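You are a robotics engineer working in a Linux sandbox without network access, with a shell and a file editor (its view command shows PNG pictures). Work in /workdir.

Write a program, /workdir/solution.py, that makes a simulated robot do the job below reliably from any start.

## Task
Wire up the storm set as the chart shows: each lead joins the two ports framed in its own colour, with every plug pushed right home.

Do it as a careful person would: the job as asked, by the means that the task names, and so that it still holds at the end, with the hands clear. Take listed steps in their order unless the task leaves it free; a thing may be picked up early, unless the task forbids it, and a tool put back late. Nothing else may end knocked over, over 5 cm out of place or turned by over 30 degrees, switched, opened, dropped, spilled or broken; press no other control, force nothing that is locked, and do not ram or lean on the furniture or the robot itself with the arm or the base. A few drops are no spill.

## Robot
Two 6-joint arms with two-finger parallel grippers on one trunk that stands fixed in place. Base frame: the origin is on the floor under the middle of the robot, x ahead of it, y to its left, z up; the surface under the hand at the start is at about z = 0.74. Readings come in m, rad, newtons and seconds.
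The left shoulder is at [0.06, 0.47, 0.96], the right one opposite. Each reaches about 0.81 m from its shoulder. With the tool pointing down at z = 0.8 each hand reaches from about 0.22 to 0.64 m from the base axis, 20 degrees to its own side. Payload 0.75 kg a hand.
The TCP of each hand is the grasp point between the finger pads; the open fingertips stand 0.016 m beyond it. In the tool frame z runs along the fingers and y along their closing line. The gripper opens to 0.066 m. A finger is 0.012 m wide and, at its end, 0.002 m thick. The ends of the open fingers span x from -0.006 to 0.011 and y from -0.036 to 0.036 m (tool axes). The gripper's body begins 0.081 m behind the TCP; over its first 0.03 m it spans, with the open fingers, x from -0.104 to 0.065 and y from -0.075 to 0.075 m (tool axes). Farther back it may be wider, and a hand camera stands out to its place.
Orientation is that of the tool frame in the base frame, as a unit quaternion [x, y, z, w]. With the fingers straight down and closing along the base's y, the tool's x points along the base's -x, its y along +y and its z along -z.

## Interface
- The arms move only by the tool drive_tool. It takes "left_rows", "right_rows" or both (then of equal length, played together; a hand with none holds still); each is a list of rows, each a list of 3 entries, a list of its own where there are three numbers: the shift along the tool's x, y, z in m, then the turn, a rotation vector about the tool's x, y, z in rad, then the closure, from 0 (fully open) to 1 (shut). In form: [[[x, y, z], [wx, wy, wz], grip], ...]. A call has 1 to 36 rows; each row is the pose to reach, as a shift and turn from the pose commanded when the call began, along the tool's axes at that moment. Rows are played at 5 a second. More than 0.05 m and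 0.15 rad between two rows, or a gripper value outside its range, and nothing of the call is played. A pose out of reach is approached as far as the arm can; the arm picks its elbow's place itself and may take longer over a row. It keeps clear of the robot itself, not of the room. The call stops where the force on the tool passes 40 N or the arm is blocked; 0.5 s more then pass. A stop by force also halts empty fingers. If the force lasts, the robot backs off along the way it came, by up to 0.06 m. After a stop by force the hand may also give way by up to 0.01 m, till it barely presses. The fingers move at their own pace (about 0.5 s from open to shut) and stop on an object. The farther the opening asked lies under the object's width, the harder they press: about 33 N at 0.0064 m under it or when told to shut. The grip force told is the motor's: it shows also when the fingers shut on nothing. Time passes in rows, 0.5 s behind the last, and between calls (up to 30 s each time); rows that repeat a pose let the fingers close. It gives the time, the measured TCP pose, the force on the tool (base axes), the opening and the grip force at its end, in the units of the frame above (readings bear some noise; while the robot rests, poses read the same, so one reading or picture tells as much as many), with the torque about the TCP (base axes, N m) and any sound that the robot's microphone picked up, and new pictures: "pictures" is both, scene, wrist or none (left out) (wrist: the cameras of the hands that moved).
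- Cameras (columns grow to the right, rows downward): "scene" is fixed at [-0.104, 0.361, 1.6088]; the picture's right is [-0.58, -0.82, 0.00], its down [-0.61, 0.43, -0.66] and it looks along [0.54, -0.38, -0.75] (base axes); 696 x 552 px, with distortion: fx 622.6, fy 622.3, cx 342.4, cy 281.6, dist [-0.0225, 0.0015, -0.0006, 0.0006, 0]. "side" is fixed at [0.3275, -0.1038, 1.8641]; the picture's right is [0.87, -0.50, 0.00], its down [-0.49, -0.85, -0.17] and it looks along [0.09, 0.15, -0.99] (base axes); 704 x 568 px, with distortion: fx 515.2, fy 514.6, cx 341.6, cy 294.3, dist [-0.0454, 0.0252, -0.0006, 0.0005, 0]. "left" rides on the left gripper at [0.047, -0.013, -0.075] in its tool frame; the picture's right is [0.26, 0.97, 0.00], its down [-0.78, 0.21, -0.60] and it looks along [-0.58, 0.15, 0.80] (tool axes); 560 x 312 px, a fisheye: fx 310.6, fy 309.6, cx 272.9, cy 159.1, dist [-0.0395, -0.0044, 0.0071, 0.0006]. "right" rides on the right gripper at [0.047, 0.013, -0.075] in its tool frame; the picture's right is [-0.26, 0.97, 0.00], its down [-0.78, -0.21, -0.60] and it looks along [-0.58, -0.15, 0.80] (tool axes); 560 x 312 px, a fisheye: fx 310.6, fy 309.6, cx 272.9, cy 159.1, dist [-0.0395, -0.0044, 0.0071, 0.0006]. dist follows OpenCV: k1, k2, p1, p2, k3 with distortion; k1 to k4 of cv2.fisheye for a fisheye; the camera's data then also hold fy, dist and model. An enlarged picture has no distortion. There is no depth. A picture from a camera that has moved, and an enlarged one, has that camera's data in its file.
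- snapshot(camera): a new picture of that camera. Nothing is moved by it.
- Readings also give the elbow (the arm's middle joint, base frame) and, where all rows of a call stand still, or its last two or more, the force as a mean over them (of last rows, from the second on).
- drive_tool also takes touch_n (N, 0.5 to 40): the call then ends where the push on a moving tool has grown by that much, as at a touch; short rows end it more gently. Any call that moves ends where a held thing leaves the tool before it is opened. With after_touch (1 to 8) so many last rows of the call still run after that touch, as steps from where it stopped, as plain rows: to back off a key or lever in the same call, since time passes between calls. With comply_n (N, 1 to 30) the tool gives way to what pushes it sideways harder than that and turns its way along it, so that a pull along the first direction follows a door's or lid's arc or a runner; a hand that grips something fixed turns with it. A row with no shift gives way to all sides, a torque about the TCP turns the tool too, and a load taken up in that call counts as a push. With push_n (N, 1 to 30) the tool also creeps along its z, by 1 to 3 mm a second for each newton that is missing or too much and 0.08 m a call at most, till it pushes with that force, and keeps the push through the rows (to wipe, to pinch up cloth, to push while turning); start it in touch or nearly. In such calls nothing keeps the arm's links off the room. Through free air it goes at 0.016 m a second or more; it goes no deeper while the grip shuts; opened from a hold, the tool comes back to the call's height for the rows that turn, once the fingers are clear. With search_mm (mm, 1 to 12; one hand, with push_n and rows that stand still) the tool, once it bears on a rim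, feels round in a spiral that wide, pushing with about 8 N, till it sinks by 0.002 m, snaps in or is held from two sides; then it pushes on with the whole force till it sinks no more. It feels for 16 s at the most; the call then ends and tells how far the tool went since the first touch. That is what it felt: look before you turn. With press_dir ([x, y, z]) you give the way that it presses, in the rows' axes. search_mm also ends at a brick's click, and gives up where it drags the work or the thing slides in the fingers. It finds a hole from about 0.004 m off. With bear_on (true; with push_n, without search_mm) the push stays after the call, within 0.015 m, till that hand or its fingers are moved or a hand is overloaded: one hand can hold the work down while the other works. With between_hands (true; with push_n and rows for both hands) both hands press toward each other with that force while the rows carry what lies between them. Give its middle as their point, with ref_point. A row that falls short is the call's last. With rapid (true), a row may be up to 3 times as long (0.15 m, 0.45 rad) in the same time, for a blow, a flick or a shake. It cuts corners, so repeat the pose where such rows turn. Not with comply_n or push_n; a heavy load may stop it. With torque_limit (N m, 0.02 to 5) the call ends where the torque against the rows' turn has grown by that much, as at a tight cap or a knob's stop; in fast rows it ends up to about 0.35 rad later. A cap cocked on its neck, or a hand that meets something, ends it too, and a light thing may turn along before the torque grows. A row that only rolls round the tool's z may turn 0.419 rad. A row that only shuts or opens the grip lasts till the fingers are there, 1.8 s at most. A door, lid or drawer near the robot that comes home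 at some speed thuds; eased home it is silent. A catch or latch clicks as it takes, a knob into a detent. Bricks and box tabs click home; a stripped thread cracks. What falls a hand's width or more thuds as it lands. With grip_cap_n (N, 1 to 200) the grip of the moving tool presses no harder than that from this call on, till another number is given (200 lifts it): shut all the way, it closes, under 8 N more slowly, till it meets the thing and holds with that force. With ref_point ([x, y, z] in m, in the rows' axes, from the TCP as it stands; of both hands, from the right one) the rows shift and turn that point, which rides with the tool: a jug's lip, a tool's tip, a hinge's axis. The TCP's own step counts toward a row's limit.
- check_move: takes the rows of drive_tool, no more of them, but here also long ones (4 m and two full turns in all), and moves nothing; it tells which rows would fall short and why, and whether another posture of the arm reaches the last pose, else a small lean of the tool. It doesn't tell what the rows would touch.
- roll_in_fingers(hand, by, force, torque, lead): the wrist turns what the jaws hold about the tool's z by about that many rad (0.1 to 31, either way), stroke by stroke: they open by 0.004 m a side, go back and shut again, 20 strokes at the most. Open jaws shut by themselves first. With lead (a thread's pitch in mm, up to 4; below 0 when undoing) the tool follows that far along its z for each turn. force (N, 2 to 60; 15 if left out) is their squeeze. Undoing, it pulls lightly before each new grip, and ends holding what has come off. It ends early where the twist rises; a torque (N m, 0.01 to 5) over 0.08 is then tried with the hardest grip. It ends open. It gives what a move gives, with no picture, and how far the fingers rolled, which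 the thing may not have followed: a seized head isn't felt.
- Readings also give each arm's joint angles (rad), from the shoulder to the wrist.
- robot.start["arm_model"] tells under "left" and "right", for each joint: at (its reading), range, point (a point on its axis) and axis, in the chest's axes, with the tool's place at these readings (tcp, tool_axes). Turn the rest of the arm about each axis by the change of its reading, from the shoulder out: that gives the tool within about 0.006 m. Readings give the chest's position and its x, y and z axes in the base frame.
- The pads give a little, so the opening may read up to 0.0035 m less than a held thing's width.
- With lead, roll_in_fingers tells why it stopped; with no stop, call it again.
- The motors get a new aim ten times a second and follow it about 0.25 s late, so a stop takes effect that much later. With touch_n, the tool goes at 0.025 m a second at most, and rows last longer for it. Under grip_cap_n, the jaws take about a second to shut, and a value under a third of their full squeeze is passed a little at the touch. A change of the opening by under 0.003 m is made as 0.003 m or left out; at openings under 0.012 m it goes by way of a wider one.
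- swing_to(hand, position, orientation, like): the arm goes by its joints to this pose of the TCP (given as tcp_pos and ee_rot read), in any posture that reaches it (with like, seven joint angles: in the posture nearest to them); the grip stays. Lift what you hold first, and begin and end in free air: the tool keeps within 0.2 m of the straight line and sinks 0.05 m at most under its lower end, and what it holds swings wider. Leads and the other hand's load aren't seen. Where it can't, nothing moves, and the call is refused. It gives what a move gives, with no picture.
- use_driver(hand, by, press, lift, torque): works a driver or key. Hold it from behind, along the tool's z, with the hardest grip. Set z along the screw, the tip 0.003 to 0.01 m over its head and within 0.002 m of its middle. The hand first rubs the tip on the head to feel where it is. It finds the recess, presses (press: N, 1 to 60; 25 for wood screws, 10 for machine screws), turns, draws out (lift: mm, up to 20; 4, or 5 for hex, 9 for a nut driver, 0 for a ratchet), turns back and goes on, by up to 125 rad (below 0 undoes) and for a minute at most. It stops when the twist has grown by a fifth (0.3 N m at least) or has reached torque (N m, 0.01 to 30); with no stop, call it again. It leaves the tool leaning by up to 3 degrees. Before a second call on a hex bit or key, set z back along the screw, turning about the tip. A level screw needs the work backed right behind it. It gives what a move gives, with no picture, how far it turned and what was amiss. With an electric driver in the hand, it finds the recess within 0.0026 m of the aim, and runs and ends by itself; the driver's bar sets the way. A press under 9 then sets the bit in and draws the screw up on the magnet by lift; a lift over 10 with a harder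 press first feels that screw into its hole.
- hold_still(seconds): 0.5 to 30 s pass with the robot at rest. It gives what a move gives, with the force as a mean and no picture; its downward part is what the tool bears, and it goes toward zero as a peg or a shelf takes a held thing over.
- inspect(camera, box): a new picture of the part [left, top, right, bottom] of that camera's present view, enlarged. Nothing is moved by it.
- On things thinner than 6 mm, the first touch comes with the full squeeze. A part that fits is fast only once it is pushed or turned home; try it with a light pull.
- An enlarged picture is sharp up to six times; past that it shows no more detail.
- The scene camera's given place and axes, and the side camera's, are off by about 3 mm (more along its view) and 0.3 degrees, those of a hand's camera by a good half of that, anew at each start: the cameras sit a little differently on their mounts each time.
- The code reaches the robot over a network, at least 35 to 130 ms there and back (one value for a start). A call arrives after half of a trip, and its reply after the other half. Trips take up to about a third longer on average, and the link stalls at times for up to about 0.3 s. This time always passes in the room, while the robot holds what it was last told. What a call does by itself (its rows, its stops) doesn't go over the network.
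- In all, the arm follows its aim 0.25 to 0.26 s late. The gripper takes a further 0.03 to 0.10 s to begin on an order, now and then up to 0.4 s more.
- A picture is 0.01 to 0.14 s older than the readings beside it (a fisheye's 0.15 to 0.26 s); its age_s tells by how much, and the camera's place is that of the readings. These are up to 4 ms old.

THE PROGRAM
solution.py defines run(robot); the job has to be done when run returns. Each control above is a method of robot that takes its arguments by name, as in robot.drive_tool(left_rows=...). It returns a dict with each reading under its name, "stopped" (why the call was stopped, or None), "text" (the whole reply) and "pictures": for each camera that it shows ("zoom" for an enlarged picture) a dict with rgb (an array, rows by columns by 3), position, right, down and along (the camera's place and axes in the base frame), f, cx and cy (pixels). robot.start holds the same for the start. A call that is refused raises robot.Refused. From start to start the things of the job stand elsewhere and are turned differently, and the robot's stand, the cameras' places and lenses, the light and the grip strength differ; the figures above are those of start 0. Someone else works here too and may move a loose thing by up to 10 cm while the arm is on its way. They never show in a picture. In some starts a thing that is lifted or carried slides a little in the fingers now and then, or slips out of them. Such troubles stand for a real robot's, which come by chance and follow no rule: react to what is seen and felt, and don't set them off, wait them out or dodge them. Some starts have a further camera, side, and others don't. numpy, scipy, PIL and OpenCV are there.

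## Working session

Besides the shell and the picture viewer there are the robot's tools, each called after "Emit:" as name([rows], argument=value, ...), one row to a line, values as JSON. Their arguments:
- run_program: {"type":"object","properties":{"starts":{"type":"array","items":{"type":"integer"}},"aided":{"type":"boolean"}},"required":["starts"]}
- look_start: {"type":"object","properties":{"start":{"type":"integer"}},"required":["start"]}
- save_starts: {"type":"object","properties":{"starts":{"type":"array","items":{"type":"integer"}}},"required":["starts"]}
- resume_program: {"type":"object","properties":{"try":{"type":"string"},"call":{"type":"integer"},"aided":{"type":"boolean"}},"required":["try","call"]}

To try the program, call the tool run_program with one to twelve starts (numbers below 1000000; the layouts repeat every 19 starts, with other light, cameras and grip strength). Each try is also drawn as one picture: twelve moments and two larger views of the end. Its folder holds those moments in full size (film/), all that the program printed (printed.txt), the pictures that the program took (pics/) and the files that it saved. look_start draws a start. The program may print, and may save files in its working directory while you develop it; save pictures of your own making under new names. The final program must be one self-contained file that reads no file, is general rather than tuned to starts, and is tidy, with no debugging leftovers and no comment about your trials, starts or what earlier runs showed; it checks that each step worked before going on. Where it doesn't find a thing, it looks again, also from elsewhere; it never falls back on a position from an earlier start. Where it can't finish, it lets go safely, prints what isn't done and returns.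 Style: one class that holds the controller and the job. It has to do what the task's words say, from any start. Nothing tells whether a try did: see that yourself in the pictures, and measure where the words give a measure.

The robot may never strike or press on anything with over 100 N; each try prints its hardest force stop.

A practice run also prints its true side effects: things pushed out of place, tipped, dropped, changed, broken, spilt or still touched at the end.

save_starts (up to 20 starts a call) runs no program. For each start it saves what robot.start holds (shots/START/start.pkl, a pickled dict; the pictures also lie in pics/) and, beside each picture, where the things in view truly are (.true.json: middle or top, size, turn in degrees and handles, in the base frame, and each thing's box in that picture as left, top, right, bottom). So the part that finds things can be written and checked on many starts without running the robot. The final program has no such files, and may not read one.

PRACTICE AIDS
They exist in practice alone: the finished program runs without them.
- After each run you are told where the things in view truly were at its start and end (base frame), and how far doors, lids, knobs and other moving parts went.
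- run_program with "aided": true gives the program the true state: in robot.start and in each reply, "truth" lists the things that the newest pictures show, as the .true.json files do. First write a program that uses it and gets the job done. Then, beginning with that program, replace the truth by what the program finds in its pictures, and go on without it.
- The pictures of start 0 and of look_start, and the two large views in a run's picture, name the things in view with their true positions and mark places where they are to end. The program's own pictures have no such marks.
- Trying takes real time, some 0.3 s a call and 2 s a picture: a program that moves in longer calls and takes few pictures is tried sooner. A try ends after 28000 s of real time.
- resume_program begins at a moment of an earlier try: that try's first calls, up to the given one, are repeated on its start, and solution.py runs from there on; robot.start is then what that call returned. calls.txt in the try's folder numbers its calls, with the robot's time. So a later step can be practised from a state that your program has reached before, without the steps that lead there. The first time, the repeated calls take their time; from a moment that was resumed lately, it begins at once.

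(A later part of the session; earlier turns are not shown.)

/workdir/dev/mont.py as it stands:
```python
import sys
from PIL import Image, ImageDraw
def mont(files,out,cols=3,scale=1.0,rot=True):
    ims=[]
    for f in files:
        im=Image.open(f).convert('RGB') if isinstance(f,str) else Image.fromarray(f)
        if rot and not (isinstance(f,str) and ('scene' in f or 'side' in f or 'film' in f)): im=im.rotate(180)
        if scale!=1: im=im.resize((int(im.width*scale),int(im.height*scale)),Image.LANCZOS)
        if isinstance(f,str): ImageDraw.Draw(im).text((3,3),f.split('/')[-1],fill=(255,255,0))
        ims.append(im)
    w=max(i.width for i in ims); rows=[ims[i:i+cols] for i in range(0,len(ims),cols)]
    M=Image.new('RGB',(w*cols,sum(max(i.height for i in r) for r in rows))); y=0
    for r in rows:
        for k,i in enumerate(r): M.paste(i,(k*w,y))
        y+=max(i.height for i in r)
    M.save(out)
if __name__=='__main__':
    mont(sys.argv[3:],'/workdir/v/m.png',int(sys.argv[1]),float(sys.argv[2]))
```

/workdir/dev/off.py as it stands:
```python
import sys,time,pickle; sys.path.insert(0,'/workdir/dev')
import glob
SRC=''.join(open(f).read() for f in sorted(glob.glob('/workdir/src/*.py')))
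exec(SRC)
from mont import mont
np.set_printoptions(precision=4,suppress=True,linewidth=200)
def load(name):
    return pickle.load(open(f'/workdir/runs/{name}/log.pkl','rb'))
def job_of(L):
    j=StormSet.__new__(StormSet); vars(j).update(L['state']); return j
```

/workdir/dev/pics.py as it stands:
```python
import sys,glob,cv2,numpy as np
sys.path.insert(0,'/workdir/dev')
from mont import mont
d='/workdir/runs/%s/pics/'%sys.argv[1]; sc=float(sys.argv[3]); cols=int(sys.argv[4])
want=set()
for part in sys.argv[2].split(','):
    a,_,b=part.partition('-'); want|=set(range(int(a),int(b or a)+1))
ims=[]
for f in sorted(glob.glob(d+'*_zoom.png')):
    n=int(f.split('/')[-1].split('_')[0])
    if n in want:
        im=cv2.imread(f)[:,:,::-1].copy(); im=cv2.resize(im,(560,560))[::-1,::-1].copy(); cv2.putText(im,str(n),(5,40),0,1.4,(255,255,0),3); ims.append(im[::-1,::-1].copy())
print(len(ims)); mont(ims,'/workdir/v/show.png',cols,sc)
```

Emit:
run_program(starts=[1101,1102,1103,1104,1105,1106,1107,1108,1109,1110,1111,1112])

```text
start 1101: the program ran to its end; ended at 393 s after 303 calls; force stops 0; side effects: none; picture: runs/034_start1101/film.png
truly, at the start (base frame, m): yellow lead middle [0.472, 0.056, 0.743]; yellow round plug middle [0.452, 0.203, 0.747], turned 8.0 degrees; yellow round plug middle [0.492, -0.091, 0.747], turned -172.0 degrees; red lead middle [0.353, 0.239, 0.743]; red round plug middle [0.344, 0.387, 0.747], turned 4.0 degrees; red round plug middle [0.362, 0.091, 0.747], turned -176.0 degrees; white lead middle [0.467, -0.153, 0.743]; white flat plug middle [0.451, 0.021, 0.747], turned 5.0 degrees; white round plug middle [0.484, -0.328, 0.747], turned -175.0 degrees; blue lead middle [0.399, -0.27, 0.743]; blue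 flat plug middle [0.376, -0.083, 0.747], turned 7.0 degrees; blue round plug middle [0.421, -0.457, 0.747], turned -173.0 degrees; green lead middle [0.332, -0.258, 0.743]; green flat plug middle [0.335, -0.055, 0.747], turned -1.0 degrees; green round plug middle [0.329, -0.461, 0.747], turned 179.0 degrees
truly, at the end (base frame, m): yellow lead middle [0.433, 0.252, 0.769]; yellow round plug middle [0.511, 0.315, 0.78], turned -90.0 degrees; yellow round plug middle [0.511, 0.202, 0.78], turned -90.0 degrees; red lead middle [0.431, 0.093, 0.768]; red round plug middle [0.511, 0.148, 0.78], turned -90.0 degrees; red round plug middle [0.511, 0.055, 0.78], turned -90.0 degrees; white lead middle [0.433, -0.113, 0.761]; white flat plug middle [0.51, -0.005, 0.78], turned -90.0 degrees; white round plug middle [0.511, -0.21, 0.78], turned -90.0 degrees; blue lead middle [0.437, -0.187, 0.766]; blue flat plug middle [0.51, -0.055, 0.78], turned -90.0 degrees; blue round plug middle [0.511, -0.315, 0.78], turned -90.0 degrees; green lead middle [0.45, -0.265, 0.772]; green flat plug middle [0.51, -0.105, 0.78], turned -90.0 degrees; green round plug middle [0.511, -0.425, 0.78], turned -90.0 degrees
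All plugs are home.

start 1102: the program ran to its end; ended at 572 s after 416 calls; force stops 0; side effects: none; picture: runs/034_start1102/film.png
truly, at the start (base frame, m): yellow lead middle [0.476, 0.256, 0.743]; yellow round plug middle [0.474, 0.404, 0.747], turned 1.0 degrees; yellow round plug middle [0.478, 0.108, 0.747], turned -179.0 degrees; red lead middle [0.326, 0.181, 0.743]; red round plug middle [0.343, 0.328, 0.747], turned -6.0 degrees; red round plug middle [0.31, 0.033, 0.747], turned 174.0 degrees; white lead middle [0.47, -0.193, 0.744]; white flat plug middle [0.428, -0.022, 0.747], turned 10.0 degrees; white round plug middle [0.497, -0.367, 0.747], turned 180.0 degrees; blue lead middle [0.467, -0.168, 0.743]; blue flat plug middle [0.494, 0.016, 0.747], turned -5.0 degrees; blue round plug middle [0.443, -0.352, 0.747], turned 178.0 degrees; green lead middle [0.356, -0.195, 0.743]; green flat plug middle [0.354, 0.007, 0.747], turned 0.0 degrees; green round plug middle [0.357, -0.399, 0.747], turned -180.0 degrees
truly, at the end (base frame, m): yellow lead middle [0.433, 0.352, 0.769]; yellow round plug middle [0.511, 0.415, 0.78], turned -90.0 degrees; yellow round plug middle [0.511, 0.302, 0.78], turned -90.0 degrees; red lead middle [0.432, 0.193, 0.769]; red round plug middle [0.511, 0.248, 0.78], turned -90.0 degrees; red round plug middle [0.511, 0.155, 0.78], turned -90.0 degrees; white lead middle [0.432, -0.014, 0.763]; white flat plug middle [0.51, 0.095, 0.78], turned -90.0 degrees; white round plug middle [0.511, -0.11, 0.78], turned -90.0 degrees; blue lead middle [0.441, -0.089, 0.763]; blue flat plug middle [0.51, 0.045, 0.78], turned -90.0 degrees; blue round plug middle [0.511, -0.215, 0.78],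 turned -90.0 degrees; green lead middle [0.449, -0.164, 0.772]; green flat plug middle [0.51, -0.005, 0.78], turned -90.0 degrees; green round plug middle [0.511, -0.325, 0.78], turned -90.0 degrees
All plugs are home.

start 1103: the program ran to its end; ended at 517 s after 381 calls; force stops 0; side effects: none; picture: runs/034_start1103/film.png
truly, at the start (base frame, m): yellow lead middle [0.422, 0.192, 0.743]; yellow round plug middle [0.43, 0.34, 0.747], turned -3.0 degrees; yellow round plug middle [0.415, 0.044, 0.747], turned 177.0 degrees; red lead middle [0.296, 0.156, 0.743]; red round plug middle [0.319, 0.303, 0.747], turned -9.0 degrees; red round plug middle [0.272, 0.01, 0.747], turned 171.0 degrees; white lead middle [0.431, -0.242, 0.743]; white flat plug middle [0.433, -0.067, 0.747], turned -1.0 degrees; white round plug middle [0.43, -0.418, 0.747], turned 179.0 degrees; blue lead middle [0.378, -0.193, 0.744]; blue flat plug middle [0.358, -0.01, 0.747], turned 9.0 degrees; blue round plug middle [0.444, -0.353, 0.747], turned -135.0 degrees; green lead middle [0.355, -0.3, 0.744]; green flat plug middle [0.311, -0.104, 0.747], turned 17.0 degrees; green round plug middle [0.379, -0.501, 0.747], turned -170.0 degrees; wiring chart middle [0.706, -0.059, 0.928], turned -79.0 degrees
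truly, at the end (base frame, m): yellow lead middle [0.383, 0.302, 0.769]; yellow round plug middle [0.461, 0.365, 0.78], turned -90.0 degrees; yellow round plug middle [0.461, 0.252, 0.78], turned -90.0 degrees; red lead middle [0.381, 0.143, 0.768]; red round plug middle [0.461, 0.198, 0.78], turned -90.0 degrees; red round plug middle [0.461, 0.105, 0.78], turned -90.0 degrees; white lead middle [0.384, -0.065, 0.758]; white flat plug middle [0.46, 0.044, 0.78], turned -88.0 degrees; white round plug middle [0.461, -0.16, 0.78], turned -90.0 degrees; blue lead middle [0.388, -0.138, 0.765]; blue flat plug middle [0.46, -0.005, 0.78], turned -90.0 degrees; blue round plug middle [0.461, -0.265, 0.78], turned -90.0 degrees; green lead middle [0.399, -0.214, 0.769]; green flat plug middle [0.46, -0.055, 0.78], turned -90.0 degrees; green round plug middle [0.461, -0.375, 0.78], turned -90.0 degrees
All plugs are home.

start 1104: the program ran to its end; ended at 453 s after 349 calls; force stops 0; side effects: none; picture: runs/034_start1104/film.png
truly, at the start (base frame, m): yellow lead middle [0.352, 0.19, 0.743]; yellow round plug middle [0.392, 0.333, 0.747], turned -15.0 degrees; yellow round plug middle [0.313, 0.047, 0.747], turned 165.0 degrees; red lead middle [0.482, 0.334, 0.743]; red round plug middle [0.508, 0.48, 0.747], turned -10.0 degrees; red round plug middle [0.456, 0.188, 0.747], turned 170.0 degrees; white lead middle [0.469, -0.181, 0.743]; white flat plug middle [0.468, -0.005, 0.747], turned 0.0 degrees; white round plug middle [0.47, -0.356, 0.747], turned -180.0 degrees; blue lead middle [0.415, -0.273, 0.743]; blue flat plug middle [0.365, -0.093, 0.747], turned 18.0 degrees; blue round plug middle [0.457, -0.456, 0.747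], turned -167.0 degrees; green lead middle [0.386, -0.222, 0.744]; green flat plug middle [0.418, -0.026, 0.747], turned -1.0 degrees; green round plug middle [0.353, -0.418, 0.747], turned 176.0 degrees
truly, at the end (base frame, m): yellow lead middle [0.433, 0.302, 0.769]; yellow round plug middle [0.511, 0.365, 0.78], turned -90.0 degrees; yellow round plug middle [0.511, 0.252, 0.78], turned -90.0 degrees; red lead middle [0.431, 0.144, 0.765]; red round plug middle [0.511, 0.198, 0.78], turned -90.0 degrees; red round plug middle [0.511, 0.105, 0.78], turned -89.0 degrees; white lead middle [0.433, -0.063, 0.761]; white flat plug middle [0.51, 0.045, 0.78], turned -90.0 degrees; white round plug middle [0.51, -0.16, 0.781], turned -90.0 degrees; blue lead middle [0.437, -0.136, 0.764]; blue flat plug middle [0.51, -0.005, 0.78], turned -90.0 degrees; blue round plug middle [0.511, -0.265, 0.78], turned -90.0 degrees; green lead middle [0.45, -0.214, 0.769]; green flat plug middle [0.51, -0.055, 0.78], turned -90.0 degrees; green round plug middle [0.511, -0.375, 0.78], turned -90.0 degrees
All plugs are home.

start 1105: the program ran to its end; ended at 476 s after 359 calls; force stops 0; side effects: none; picture: runs/034_start1105/film.png
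truly, at the start (base frame, m): yellow lead middle [0.403, 0.311, 0.743]; yellow round plug middle [0.378, 0.457, 0.747], turned 10.0 degrees; yellow round plug middle [0.428, 0.165, 0.747], turned -170.0 degrees; red lead middle [0.272, 0.296, 0.743]; red round plug middle [0.282, 0.444, 0.747], turned -4.0 degrees; red round plug middle [0.262, 0.148, 0.747], turned 176.0 degrees; white lead middle [0.423, -0.121, 0.743]; white flat plug middle [0.436, 0.054, 0.747], turned -4.0 degrees; white round plug middle [0.411, -0.296, 0.747], turned 176.0 degrees; blue lead middle [0.362, -0.088, 0.743]; blue flat plug middle [0.356, 0.1, 0.747], turned 2.0 degrees; blue round plug middle [0.367, -0.276, 0.747], turned -178.0 degrees; green lead middle [0.339, -0.206, 0.743]; green flat plug middle [0.284, -0.011, 0.747], turned 16.0 degrees; green round plug middle [0.395, -0.401, 0.747], turned -164.0 degrees; wiring chart middle [0.769, 0.048, 0.928], turned -85.0 degrees
truly, at the end (base frame, m): yellow lead middle [0.382, 0.408, 0.768]; yellow round plug middle [0.461, 0.465, 0.78], turned -90.0 degrees; yellow round plug middle [0.461, 0.352, 0.78], turned -90.0 degrees; red lead middle [0.381, 0.243, 0.768]; red round plug middle [0.461, 0.298, 0.78], turned -90.0 degrees; red round plug middle [0.461, 0.205, 0.78], turned -90.0 degrees; white lead middle [0.382, 0.036, 0.762]; white flat plug middle [0.46, 0.145, 0.781], turned -89.0 degrees; white round plug middle [0.461, -0.06, 0.78], turned -90.0 degrees; blue lead middle [0.387, -0.037, 0.765]; blue flat plug middle [0.46, 0.095, 0.78], turned -90.0 degrees; blue round plug middle [0.461, -0.165, 0.78], turned -90.0 degrees; green lead middle [0.399, -0.114, 0.771]; green flat plug middle [0.46, 0.045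, 0.78], turned -89.0 degrees; green round plug middle [0.461, -0.275, 0.78], turned -90.0 degrees
All plugs are home.

start 1106: the program ran to its end; ended at 543 s after 386 calls; force stops 0; side effects: none; picture: runs/034_start1106/film.png
truly, at the start (base frame, m): yellow lead middle [0.406, 0.27, 0.743]; yellow round plug middle [0.452, 0.41, 0.747], turned -18.0 degrees; yellow round plug middle [0.36, 0.129, 0.747], turned 162.0 degrees; red lead middle [0.3, 0.219, 0.743]; red round plug middle [0.295, 0.367, 0.747], turned 2.0 degrees; red round plug middle [0.305, 0.071, 0.747], turned -178.0 degrees; white lead middle [0.445, -0.275, 0.743]; white flat plug middle [0.444, -0.099, 0.747], turned 0.0 degrees; white round plug middle [0.446, -0.45, 0.747], turned -180.0 degrees; blue lead middle [0.382, -0.095, 0.743]; blue flat plug middle [0.429, 0.087, 0.747], turned -15.0 degrees; blue round plug middle [0.335, -0.277, 0.747], turned 165.0 degrees; green lead middle [0.306, -0.215, 0.743]; green flat plug middle [0.312, -0.012, 0.747], turned -2.0 degrees; green round plug middle [0.3, -0.418, 0.747], turned 178.0 degrees; wiring chart middle [0.695, 0.046, 0.928], turned -77.0 degrees
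truly, at the end (base frame, m): yellow lead middle [0.382, 0.301, 0.775]; yellow round plug middle [0.461, 0.365, 0.78], turned 90.0 degrees; yellow round plug middle [0.461, 0.252, 0.78], turned -90.0 degrees; red lead middle [0.381, 0.143, 0.768]; red round plug middle [0.461, 0.198, 0.78], turned -90.0 degrees; red round plug middle [0.461, 0.105, 0.78], turned -90.0 degrees; white lead middle [0.383, -0.063, 0.759]; white flat plug middle [0.46, 0.045, 0.78], turned -90.0 degrees; white round plug middle [0.461, -0.16, 0.779], turned -90.0 degrees; blue lead middle [0.388, -0.138, 0.766]; blue flat plug middle [0.46, -0.005, 0.78], turned -90.0 degrees; blue round plug middle [0.461, -0.265, 0.78], turned -89.0 degrees; green lead middle [0.4, -0.214, 0.77]; green flat plug middle [0.46, -0.055, 0.78], turned -90.0 degrees; green round plug middle [0.461, -0.375, 0.78], turned -90.0 degrees
All plugs are home.

start 1107: the program ran to its end; ended at 652 s after 469 calls; force stops 0; side effects: none; picture: runs/034_start1107/film.png
truly, at the start (base frame, m): yellow lead middle [0.328, 0.163, 0.743]; yellow round plug middle [0.329, 0.311, 0.747], turned 0.0 degrees; yellow round plug middle [0.327, 0.015, 0.747], turned 180.0 degrees; red lead middle [0.25, 0.116, 0.743]; red round plug middle [0.248, 0.265, 0.747], turned 1.0 degrees; red round plug middle [0.252, -0.032, 0.747], turned -179.0 degrees; white lead middle [0.358, -0.336, 0.743]; white flat plug middle [0.371, -0.161, 0.747], turned -4.0 degrees; white round plug middle [0.345, -0.511, 0.747], turned 176.0 degrees; blue lead middle [0.279, -0.318, 0.743]; blue flat plug middle [0.283, -0.13, 0.747], turned -1.0 degrees; blue round plug middle [0.275, -0.506, 0.747], turned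 179.0 degrees; green lead middle [0.224, -0.25, 0.743]; green flat plug middle [0.217, -0.047, 0.747], turned 2.0 degrees; green round plug middle [0.23, -0.453, 0.747], turned -178.0 degrees; wiring chart middle [0.68, -0.05, 0.928], turned -94.0 degrees
truly, at the end (base frame, m): yellow lead middle [0.333, 0.213, 0.768]; yellow round plug middle [0.411, 0.265, 0.78], turned -90.0 degrees; yellow round plug middle [0.411, 0.152, 0.78], turned -90.0 degrees; red lead middle [0.331, 0.043, 0.769]; red round plug middle [0.411, 0.098, 0.78], turned -90.0 degrees; red round plug middle [0.411, 0.005, 0.78], turned -90.0 degrees; white lead middle [0.333, -0.164, 0.761]; white flat plug middle [0.41, -0.055, 0.78], turned -90.0 degrees; white round plug middle [0.411, -0.26, 0.78], turned -89.0 degrees; blue lead middle [0.337, -0.237, 0.766]; blue flat plug middle [0.41, -0.105, 0.78], turned -90.0 degrees; blue round plug middle [0.411, -0.365, 0.78], turned -90.0 degrees; green lead middle [0.349, -0.314, 0.772]; green flat plug middle [0.41, -0.155, 0.78], turned -90.0 degrees; green round plug middle [0.411, -0.475, 0.78], turned -90.0 degrees
Setback: the white cord is not where it was seen
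All plugs are home.

start 1108: the program ran to its end; ended at 521 s after 397 calls; force stops 0; side effects: none; picture: runs/034_start1108/film.png
truly, at the start (base frame, m): yellow lead middle [0.476, 0.351, 0.743]; yellow round plug middle [0.465, 0.499, 0.747], turned 4.0 degrees; yellow round plug middle [0.488, 0.203, 0.747], turned -176.0 degrees; red lead middle [0.4, 0.306, 0.743]; red round plug middle [0.414, 0.454, 0.747], turned -5.0 degrees; red round plug middle [0.386, 0.159, 0.747], turned 175.0 degrees; white lead middle [0.467, -0.139, 0.743]; white flat plug middle [0.441, 0.035, 0.747], turned 9.0 degrees; white round plug middle [0.493, -0.313, 0.747], turned -171.0 degrees; blue lead middle [0.391, -0.2, 0.743]; blue flat plug middle [0.402, -0.012, 0.747], turned -3.0 degrees; blue round plug middle [0.379, -0.388, 0.747], turned 177.0 degrees; green lead middle [0.319, -0.198, 0.743]; green flat plug middle [0.332, 0.004, 0.747], turned -4.0 degrees; green round plug middle [0.307, -0.401, 0.747], turned 176.0 degrees
truly, at the end (base frame, m): yellow lead middle [0.433, 0.352, 0.769]; yellow round plug middle [0.511, 0.415, 0.78], turned -90.0 degrees; yellow round plug middle [0.511, 0.302, 0.78], turned -90.0 degrees; red lead middle [0.431, 0.194, 0.767]; red round plug middle [0.511, 0.248, 0.78], turned -90.0 degrees; red round plug middle [0.511, 0.155, 0.78], turned -90.0 degrees; white lead middle [0.433, -0.014, 0.762]; white flat plug middle [0.511, 0.095, 0.78], turned -90.0 degrees; white round plug middle [0.511, -0.11, 0.78], turned -89.0 degrees; blue lead middle [0.437, -0.087, 0.767]; blue flat plug middle [0.51, 0.045, 0.78], turned -90.0 degrees; blue round plug middle [0.511, -0.215, 0.78], turned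 -90.0 degrees; green lead middle [0.449, -0.165, 0.773]; green flat plug middle [0.51, -0.006, 0.78], turned -89.0 degrees; green round plug middle [0.511, -0.325, 0.78], turned -90.0 degrees
All plugs are home.

start 1109: the program ran to its end; ended at 490 s after 368 calls; force stops 0; side effects: none; picture: runs/034_start1109/film.png
truly, at the start (base frame, m): yellow lead middle [0.458, 0.34, 0.744]; yellow round plug middle [0.512, 0.475, 0.747], turned -19.0 degrees; yellow round plug middle [0.428, 0.194, 0.747], turned 164.0 degrees; red lead middle [0.341, 0.288, 0.743]; red round plug middle [0.354, 0.436, 0.747], turned -5.0 degrees; red round plug middle [0.328, 0.14, 0.747], turned 175.0 degrees; white lead middle [0.435, -0.102, 0.743]; white flat plug middle [0.427, 0.073, 0.747], turned 3.0 degrees; white round plug middle [0.444, -0.278, 0.747], turned -177.0 degrees; blue lead middle [0.345, -0.206, 0.743]; blue flat plug middle [0.343, -0.018, 0.747], turned 0.0 degrees; blue round plug middle [0.346, -0.395, 0.747], turned -180.0 degrees; green lead middle [0.389, -0.27, 0.743]; green flat plug middle [0.406, -0.068, 0.747], turned -5.0 degrees; green round plug middle [0.372, -0.473, 0.747], turned 175.0 degrees
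truly, at the end (base frame, m): yellow lead middle [0.386, 0.321, 0.771]; yellow round plug middle [0.461, 0.365, 0.78], turned -90.0 degrees; yellow round plug middle [0.461, 0.252, 0.78], turned -90.0 degrees; red lead middle [0.381, 0.143, 0.767]; red round plug middle [0.461, 0.198, 0.78], turned -90.0 degrees; red round plug middle [0.461, 0.105, 0.78], turned -90.0 degrees; white lead middle [0.383, -0.063, 0.759]; white flat plug middle [0.46, 0.045, 0.779], turned -90.0 degrees; white round plug middle [0.461, -0.16, 0.78], turned -90.0 degrees; blue lead middle [0.387, -0.137, 0.766]; blue flat plug middle [0.46, -0.005, 0.78], turned -90.0 degrees; blue round plug middle [0.461, -0.265, 0.78], turned -90.0 degrees; green lead middle [0.4, -0.214, 0.77]; green flat plug middle [0.46, -0.055, 0.78], turned -90.0 degrees; green round plug middle [0.46, -0.375, 0.78], turned -90.0 degrees
All plugs are home.

start 1110: the program ran to its end; ended at 496 s after 380 calls; force stops 0; side effects: none; picture: runs/034_start1110/film.png
truly, at the start (base frame, m): yellow lead middle [0.443, 0.118, 0.743]; yellow round plug middle [0.488, 0.259, 0.747], turned -18.0 degrees; yellow round plug middle [0.399, -0.024, 0.747], turned 162.0 degrees; red lead middle [0.418, 0.225, 0.743]; red round plug middle [0.461, 0.367, 0.747], turned -17.0 degrees; red round plug middle [0.374, 0.084, 0.747], turned 163.0 degrees; white lead middle [0.466, -0.23, 0.745]; white flat plug middle [0.481, -0.057, 0.747], turned -3.0 degrees; white round plug middle [0.477, -0.4, 0.747], turned -164.0 degrees; blue lead middle [0.458, -0.317, 0.743]; blue flat plug middle [0.456, -0.131, 0.747], turned -1.0 degrees; blue round plug middle [0.463, -0.504, 0.747],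 turned -177.0 degrees; green lead middle [0.364, -0.274, 0.743]; green flat plug middle [0.356, -0.071, 0.747], turned 2.0 degrees; green round plug middle [0.372, -0.477, 0.747], turned -178.0 degrees
truly, at the end (base frame, m): yellow lead middle [0.433, 0.251, 0.769]; yellow round plug middle [0.511, 0.315, 0.78], turned -90.0 degrees; yellow round plug middle [0.511, 0.202, 0.78], turned -90.0 degrees; red lead middle [0.431, 0.095, 0.768]; red round plug middle [0.511, 0.148, 0.78], turned -90.0 degrees; red round plug middle [0.511, 0.055, 0.78], turned -90.0 degrees; white lead middle [0.434, -0.114, 0.76]; white flat plug middle [0.51, -0.005, 0.78], turned -90.0 degrees; white round plug middle [0.511, -0.21, 0.78], turned -89.0 degrees; blue lead middle [0.438, -0.188, 0.765]; blue flat plug middle [0.51, -0.055, 0.78], turned -90.0 degrees; blue round plug middle [0.511, -0.315, 0.78], turned -89.0 degrees; green lead middle [0.449, -0.265, 0.772]; green flat plug middle [0.51, -0.106, 0.78], turned -90.0 degrees; green round plug middle [0.511, -0.425, 0.78], turned -90.0 degrees
All plugs are home.

start 1111: the program ran to its end; ended at 568 s after 413 calls; force stops 0; side effects: none; picture: runs/034_start1111/film.png
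truly, at the start (base frame, m): yellow lead middle [0.42, 0.273, 0.743]; yellow round plug middle [0.444, 0.418, 0.747], turned -5.0 degrees; yellow round plug middle [0.397, 0.129, 0.747], turned 176.0 degrees; red lead middle [0.425, 0.284, 0.744]; red round plug middle [0.377, 0.425, 0.747], turned 17.0 degrees; red round plug middle [0.466, 0.141, 0.747], turned -169.0 degrees; white lead middle [0.474, -0.182, 0.743]; white flat plug middle [0.484, -0.006, 0.747], turned -3.0 degrees; white round plug middle [0.465, -0.357, 0.747], turned 177.0 degrees; blue lead middle [0.417, -0.177, 0.743]; blue flat plug middle [0.419, 0.011, 0.747], turned -1.0 degrees; blue round plug middle [0.415, -0.365, 0.747], turned 179.0 degrees; green lead middle [0.369, -0.289, 0.743]; green flat plug middle [0.361, -0.086, 0.747], turned 2.0 degrees; green round plug middle [0.377, -0.492, 0.747], turned -178.0 degrees; wiring chart middle [0.735, 0.039, 0.928], turned -94.0 degrees
truly, at the end (base frame, m): yellow lead middle [0.433, 0.301, 0.769]; yellow round plug middle [0.511, 0.365, 0.78], turned -90.0 degrees; yellow round plug middle [0.511, 0.252, 0.78], turned -90.0 degrees; red lead middle [0.432, 0.143, 0.768]; red round plug middle [0.511, 0.198, 0.78], turned -91.0 degrees; red round plug middle [0.511, 0.105, 0.78], turned -90.0 degrees; white lead middle [0.434, -0.062, 0.76]; white flat plug middle [0.51, 0.045, 0.78], turned -90.0 degrees; white round plug middle [0.511, -0.16, 0.78], turned -90.0 degrees; blue lead middle [0.437, -0.137, 0.766]; blue flat plug middle [0.51, -0.005, 0.78], turned -90.0 degrees; blue round plug middle [0.511, -0.265, 0.78], turned -90.0 degrees; green lead middle [0.449, -0.214, 0.772]; green flat plug middle [0.51, -0.055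, 0.78], turned -90.0 degrees; green round plug middle [0.511, -0.375, 0.78], turned -90.0 degrees
All plugs are home.

start 1112: the program ran to its end; ended at 670 s after 516 calls; force stops 1, the hardest at 40 N; side effects: none; picture: runs/034_start1112/film.png
truly, at the start (base frame, m): yellow lead middle [0.424, 0.293, 0.744]; yellow round plug middle [0.438, 0.441, 0.747], turned -2.0 degrees; yellow round plug middle [0.428, 0.145, 0.747], turned 178.0 degrees; red lead middle [0.391, 0.196, 0.743]; red round plug middle [0.439, 0.336, 0.747], turned -19.0 degrees; red round plug middle [0.343, 0.056, 0.747], turned 161.0 degrees; white lead middle [0.403, -0.178, 0.743]; white flat plug middle [0.423, -0.004, 0.747], turned -7.0 degrees; white round plug middle [0.383, -0.353, 0.747], turned 175.0 degrees; blue lead middle [0.365, -0.213, 0.743]; blue flat plug middle [0.333, -0.03, 0.747], turned 17.0 degrees; blue round plug middle [0.372, -0.401, 0.747], turned -177.0 degrees; green lead middle [0.308, -0.289, 0.743]; green flat plug middle [0.292, -0.088, 0.747], turned -1.0 degrees; green round plug middle [0.33, -0.49, 0.747], turned -170.0 degrees; wiring chart middle [0.688, -0.085, 0.928], turned -83.0 degrees
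truly, at the end (base frame, m): yellow lead middle [0.383, 0.306, 0.767]; yellow round plug middle [0.461, 0.365, 0.78], turned -91.0 degrees; yellow round plug middle [0.461, 0.252, 0.78], turned -90.0 degrees; red lead middle [0.381, 0.142, 0.769]; red round plug middle [0.461, 0.198, 0.78], turned -90.0 degrees; red round plug middle [0.461, 0.105, 0.78], turned -90.0 degrees; white lead middle [0.383, -0.064, 0.758]; white flat plug middle [0.46, 0.044, 0.78], turned -89.0 degrees; white round plug middle [0.461, -0.16, 0.78], turned -90.0 degrees; blue lead middle [0.388, -0.137, 0.763]; blue flat plug middle [0.46, -0.005, 0.78], turned -90.0 degrees; blue round plug middle [0.461, -0.265, 0.78], turned -90.0 degrees; green lead middle [0.4, -0.215, 0.77]; green flat plug middle [0.46, -0.055, 0.78], turned -90.0 degrees; green round plug middle [0.461, -0.375, 0.78], turned -90.0 degrees
Setback: stopped in row 1 (left hand): the force on the tool passed its limit at 40 N (the readings are from after the stop); the commanded pose is now the measured one
All plugs are home.
```

View /workdir/runs/034_start1106/film.png

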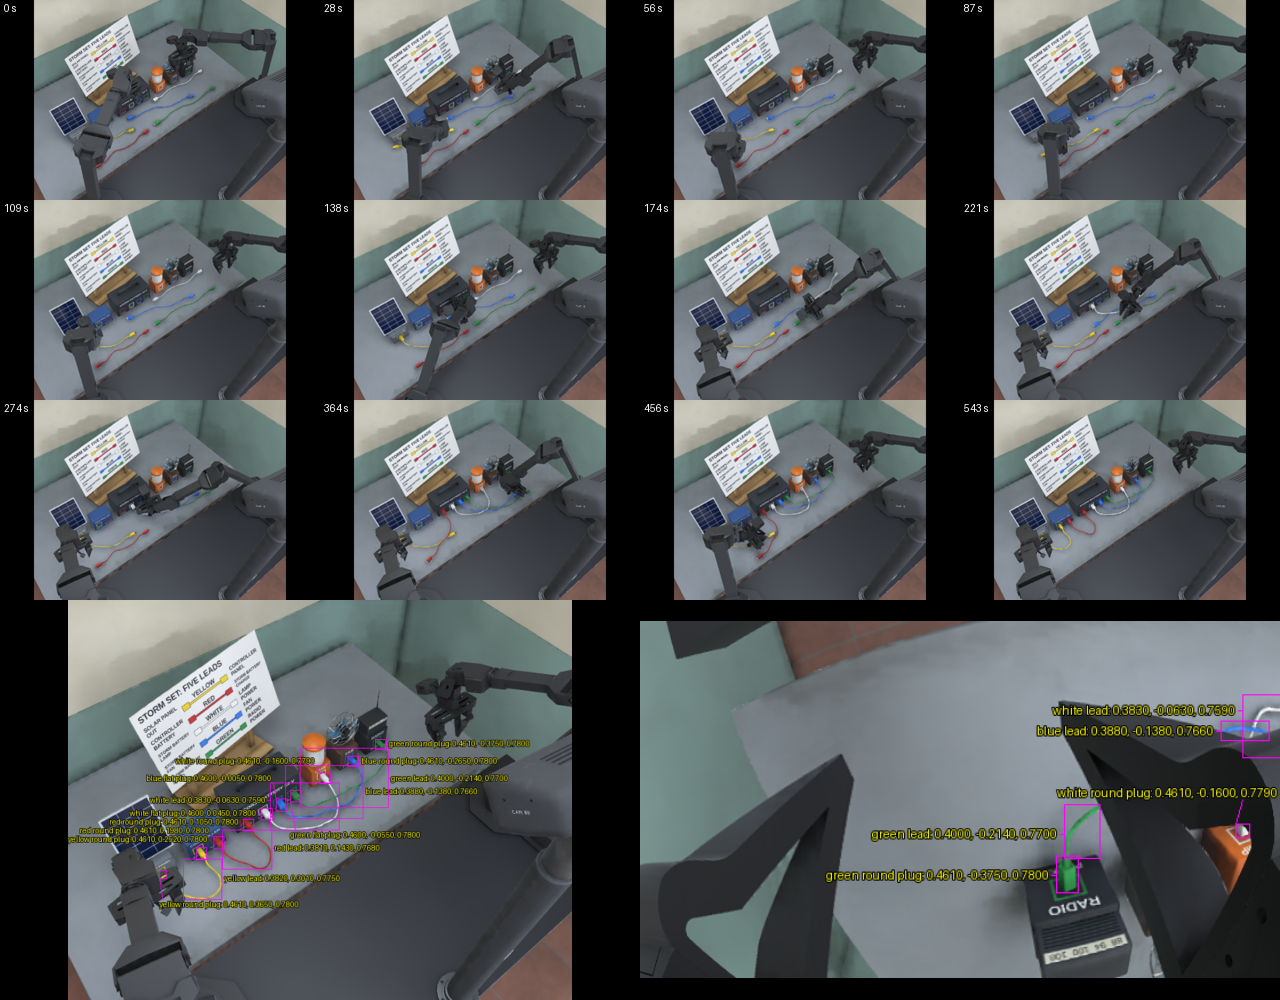

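```bash
cd /workdir; cat dev/fin.py; ls runs/034_start1112; grep -n -i "stop\|force" runs/034_start1112/calls.txt | head; ls runs/034_start1112/film
```

```text
import pickle,sys,glob,numpy as np
exec(open('/workdir/dev/off.py').read())
for run in sorted(glob.glob('runs/%s_start*'%sys.argv[1])):
    L=load(run.split('/')[-1]); j=job_of(L)
    hist={}
    for i,e in enumerate(L['log']):
        for t in e.get('truth') or []:
            if 'plug' in t['name'] and abs(t['centre'][2]-0.78)<0.004:
                port=min((p for p in j.ports if p.colour==t['name'].split()[0]),key=lambda p:abs(p.p[1]-t['centre'][1]))
                if abs(port.p[1]-t['centre'][1])<0.012: hist.setdefault(id(port),[]).append((i+1,t))
    out=[]
    for port in sorted(j.ports,key=lambda p:-p.p[1]):
        h=hist.get(id(port),[])
        if not h: out.append('--'); continue
        t=h[-1][1]
        out.append('%s%s %.0f/%d/%d(%.1f)'%(port.colour[0],port.kind[0],t['centre'][0]*1e3%50,abs(t['yaw'])-90,t['tilt']-90,port.short*1e3))
    print(run.split('start')[1],' '.join(out))
calls.txt
film
film.png
pics
printed.txt
solution.py
00_0s.png
01_27s.png
02_67s.png
03_88s.png
04_116s.png
05_169s.png
06_209s.png
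07_295s.png
08_370s.png
09_460s.png
10_632s.png
11_670s.png
```

```bash
cd /workdir; cat > dev/last.py <<'E'
import sys,glob,cv2,numpy as np
sys.path.insert(0,'/workdir/dev')
from mont import mont
ims=[]
for r in sys.argv[2:]:
    fs=sorted(glob.glob('/workdir/runs/%s/pics/*_zoom.png'%r),key=lambda f:int(f.split('/')[-1].split('_')[0]))[-10:]
    for f in fs:
        im=cv2.imread(f)[:,:,::-1].copy(); im=cv2.resize(im,(560,560))[::-1,::-1].copy(); cv2.putText(im,r[-4:]+' '+f.split('/')[-1].split('_')[0],(5,50),0,1.6,(255,255,0),3); ims.append(im[::-1,::-1].copy())
mont(ims,'/workdir/v/show.png',5 if len(sys.argv)<4 else 10,float(sys.argv[1]))
E
python3 dev/last.py 0.55 034_start1106; awk '{print}' runs/034_start1112/calls.txt | sed -n '1,5p'; grep -c . runs/034_start1112/calls.txt; cat runs/034_start1112/printed.txt
```

```text
1 1.8 s swing_to
2 3.4 s swing_to
3 4.2 s drive_tool
4 4.2 s inspect
5 4.4 s inspect
516
Setback: stopped in row 1 (left hand): the force on the tool passed its limit at 40 N (the readings are from after the stop); the commanded pose is now the measured one
All plugs are home.
```

View /workdir/v/show.png

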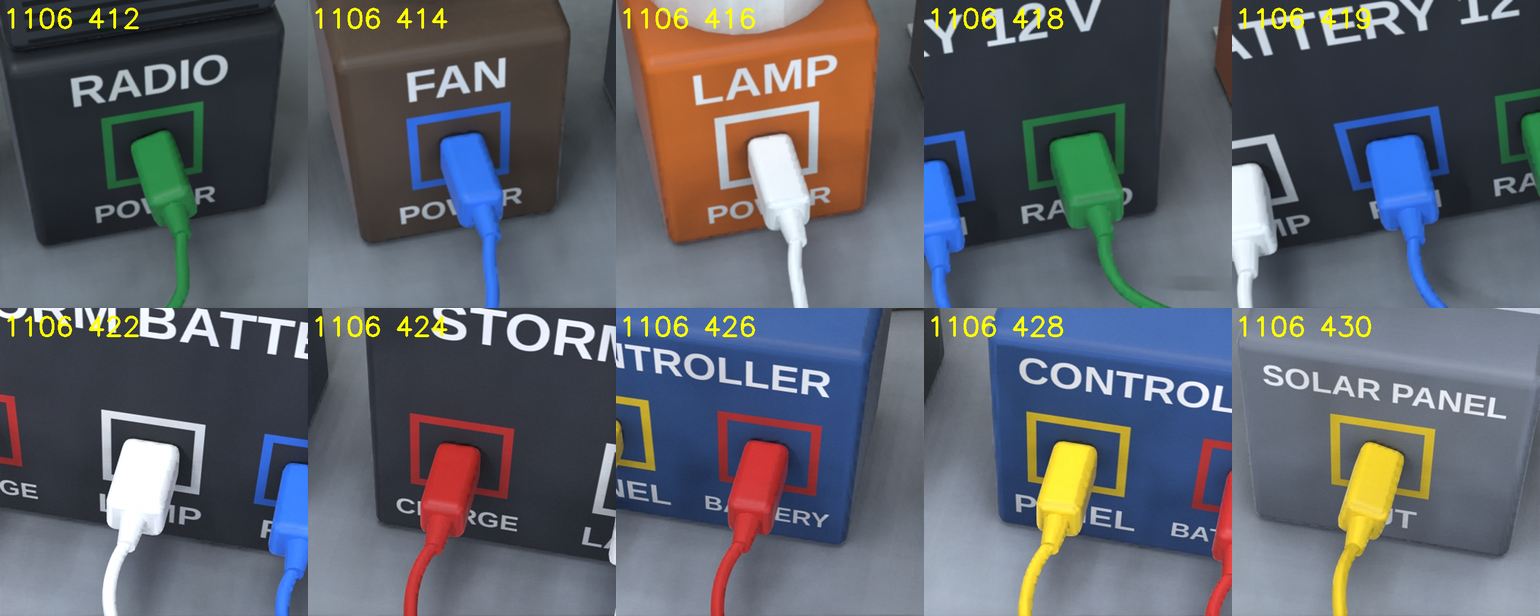

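View /workdir/runs/034_start1112/film.png

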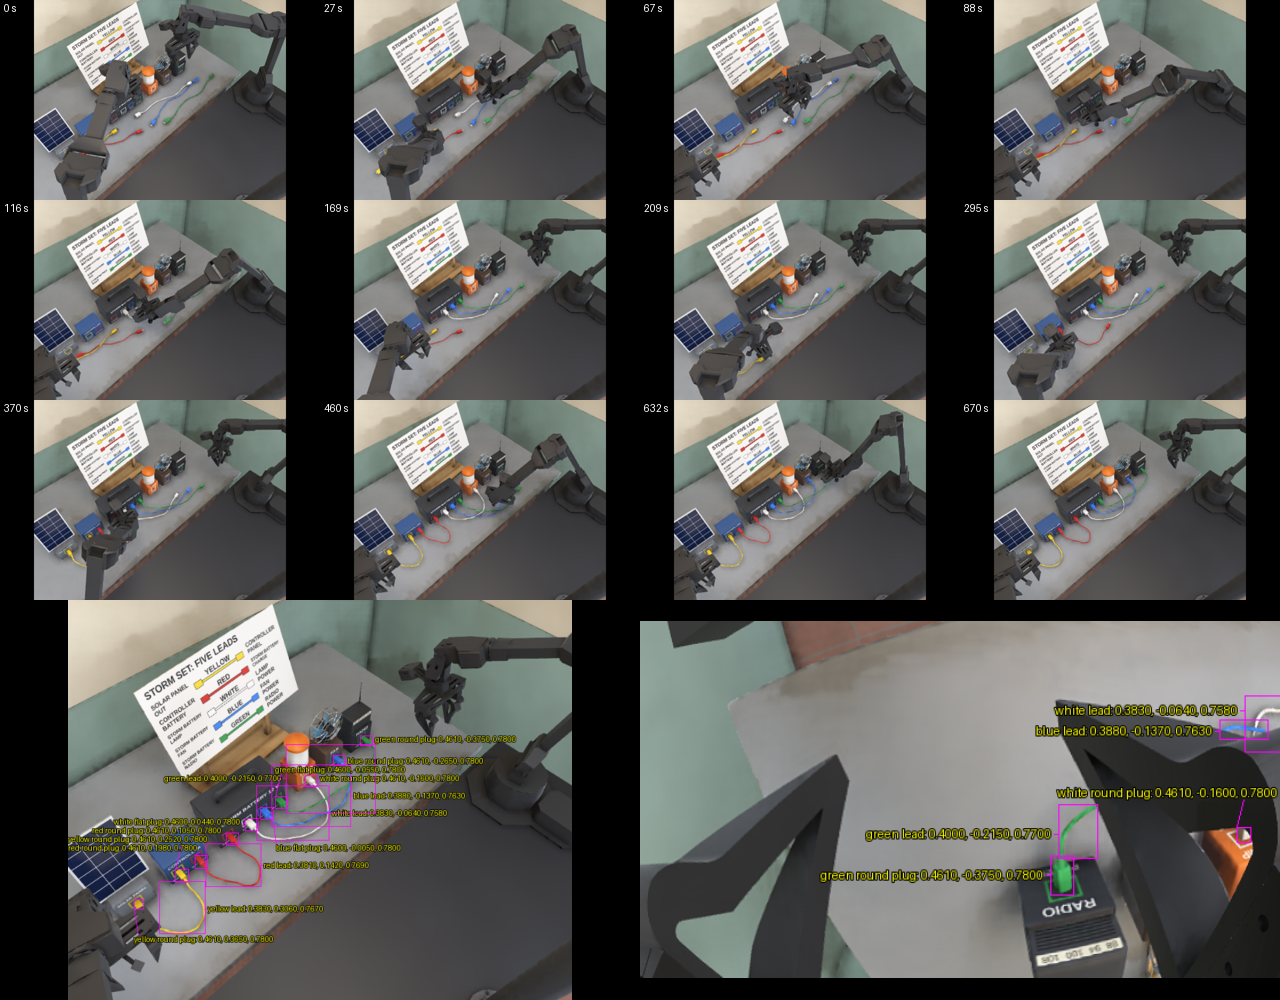

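```bash
cd /workdir; awk '$2>165 && $2<375 {printf "%s:%s:%s ", $1,$2,substr($4,1,1)}' runs/034_start1112/calls.txt; echo; ls runs/034_start1112/pics | grep zoom.png | sed 's/_zoom.png//' | sort -n | tr '\n' ' ' | cut -c1-900; python3 dev/pics.py 034_start1112 160-330 0.33 10
```

```text
128:168.5:d 129:168.6:i 130:173.1:d 131:173.2:i 132:174.2:d 133:175.5:d 134:176.9:d 135:177.8:d 136:178.6:d 137:179.4:d 138:180.5:d 139:182.3:d 140:186.6:d 141:187.3:s 142:188.5:d 143:188.6:i 144:193.0:d 145:193.1:i 146:194.0:d 147:195.4:d 148:196.6:d 149:197.5:d 150:198.7:d 151:200.5:d 152:200.5:i 153:203.7:d 154:205.3:d 155:206.1:d 156:207.2:d 157:209.0:d 158:212.9:d 159:212.9:i 160:221.2:d 161:223.0:d 162:223.0:i 163:224.4:d 164:225.8:d 165:226.9:d 166:227.9:d 167:229.1:d 168:230.8:d 169:232.8:d 170:234.2:d 171:234.9:d 172:236.1:d 173:237.9:d 174:245.7:d 175:247.5:d 176:247.6:i 177:251.7:d 178:251.8:i 179:252.8:d 180:254.2:d 181:255.3:d 182:257.1:d 183:260.5:d 184:262.2:d 185:262.3:i 186:263.9:d 187:264.0:i 188:265.2:d 189:266.1:d 190:267.1:d 191:268.1:d 192:269.0:d 193:270.0:d 194:271.0:d 195:271.7:d 196:272.8:d 197:274.6:d 198:274.6:i 199:278.2:d 200:278.3:i 201:283.3:d 202:283.4:i 203:284.4:d 204:285.7:d 205:286.9:d 206:288.7:d 207:295.1:d 208:296.8:d 209:296.9:i 210:298.7:d 211:298.8:i 212:299.9:d 213:300.6:d 214:301.4:d 215:302.4:d 216:303.4:d 217:304.3:d 218:305.3:d 219:306.2:d 220:307.0:d 221:308.2:d 222:309.9:d 223:310.0:i 224:314.0:d 225:314.1:i 226:318.1:d 227:318.2:i 228:319.2:d 229:320.5:d 230:321.7:d 231:323.5:d 232:325.9:d 233:327.6:d 234:327.7:i 235:329.5:d 236:329.6:i 237:330.7:d 238:331.6:d 239:332.4:d 240:333.4:d 241:334.3:d 242:335.3:d 243:336.3:d 244:337.2:d 245:338.2:d 246:339.0:d 247:340.1:d 248:341.9:d 249:342.0:i 250:346.1:d 251:346.2:i 252:351.1:d 253:351.1:i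 254:352.1:d 255:353.5:d 256:354.6:d 257:356.4:d 258:361.8:d 259:363.6:d 260:363.6:i 261:365.6:d 262:365.7:i 263:366.9:d 264:367.6:d 265:368.4:d 266:369.4:d 267:370.3:d 268:371.3:d 269:372.2:d 270:373.2:d 271:374.0:d 
004 005 008 009 011 012 014 015 018 019 021 022 025 026 028 029 032 033 035 036 038 039 042 044 047 049 058 067 070 079 081 094 097 099 108 110 123 125 128 136 138 150 153 155 169 171 179 187 191 207 209 217 219 230 233 235 243 245 257 260 262 269 271 285 287 290 297 299 312 314 316 324 326 337 339 347 355 357 365 367 378 380 383 390 392 403 406 417 419 427 429 441 449 451 459 461 472 481 483 494 496 503 506 518 520 522 529 532 544 546 548 550 552 553 555 557 559 561 564 
29
```

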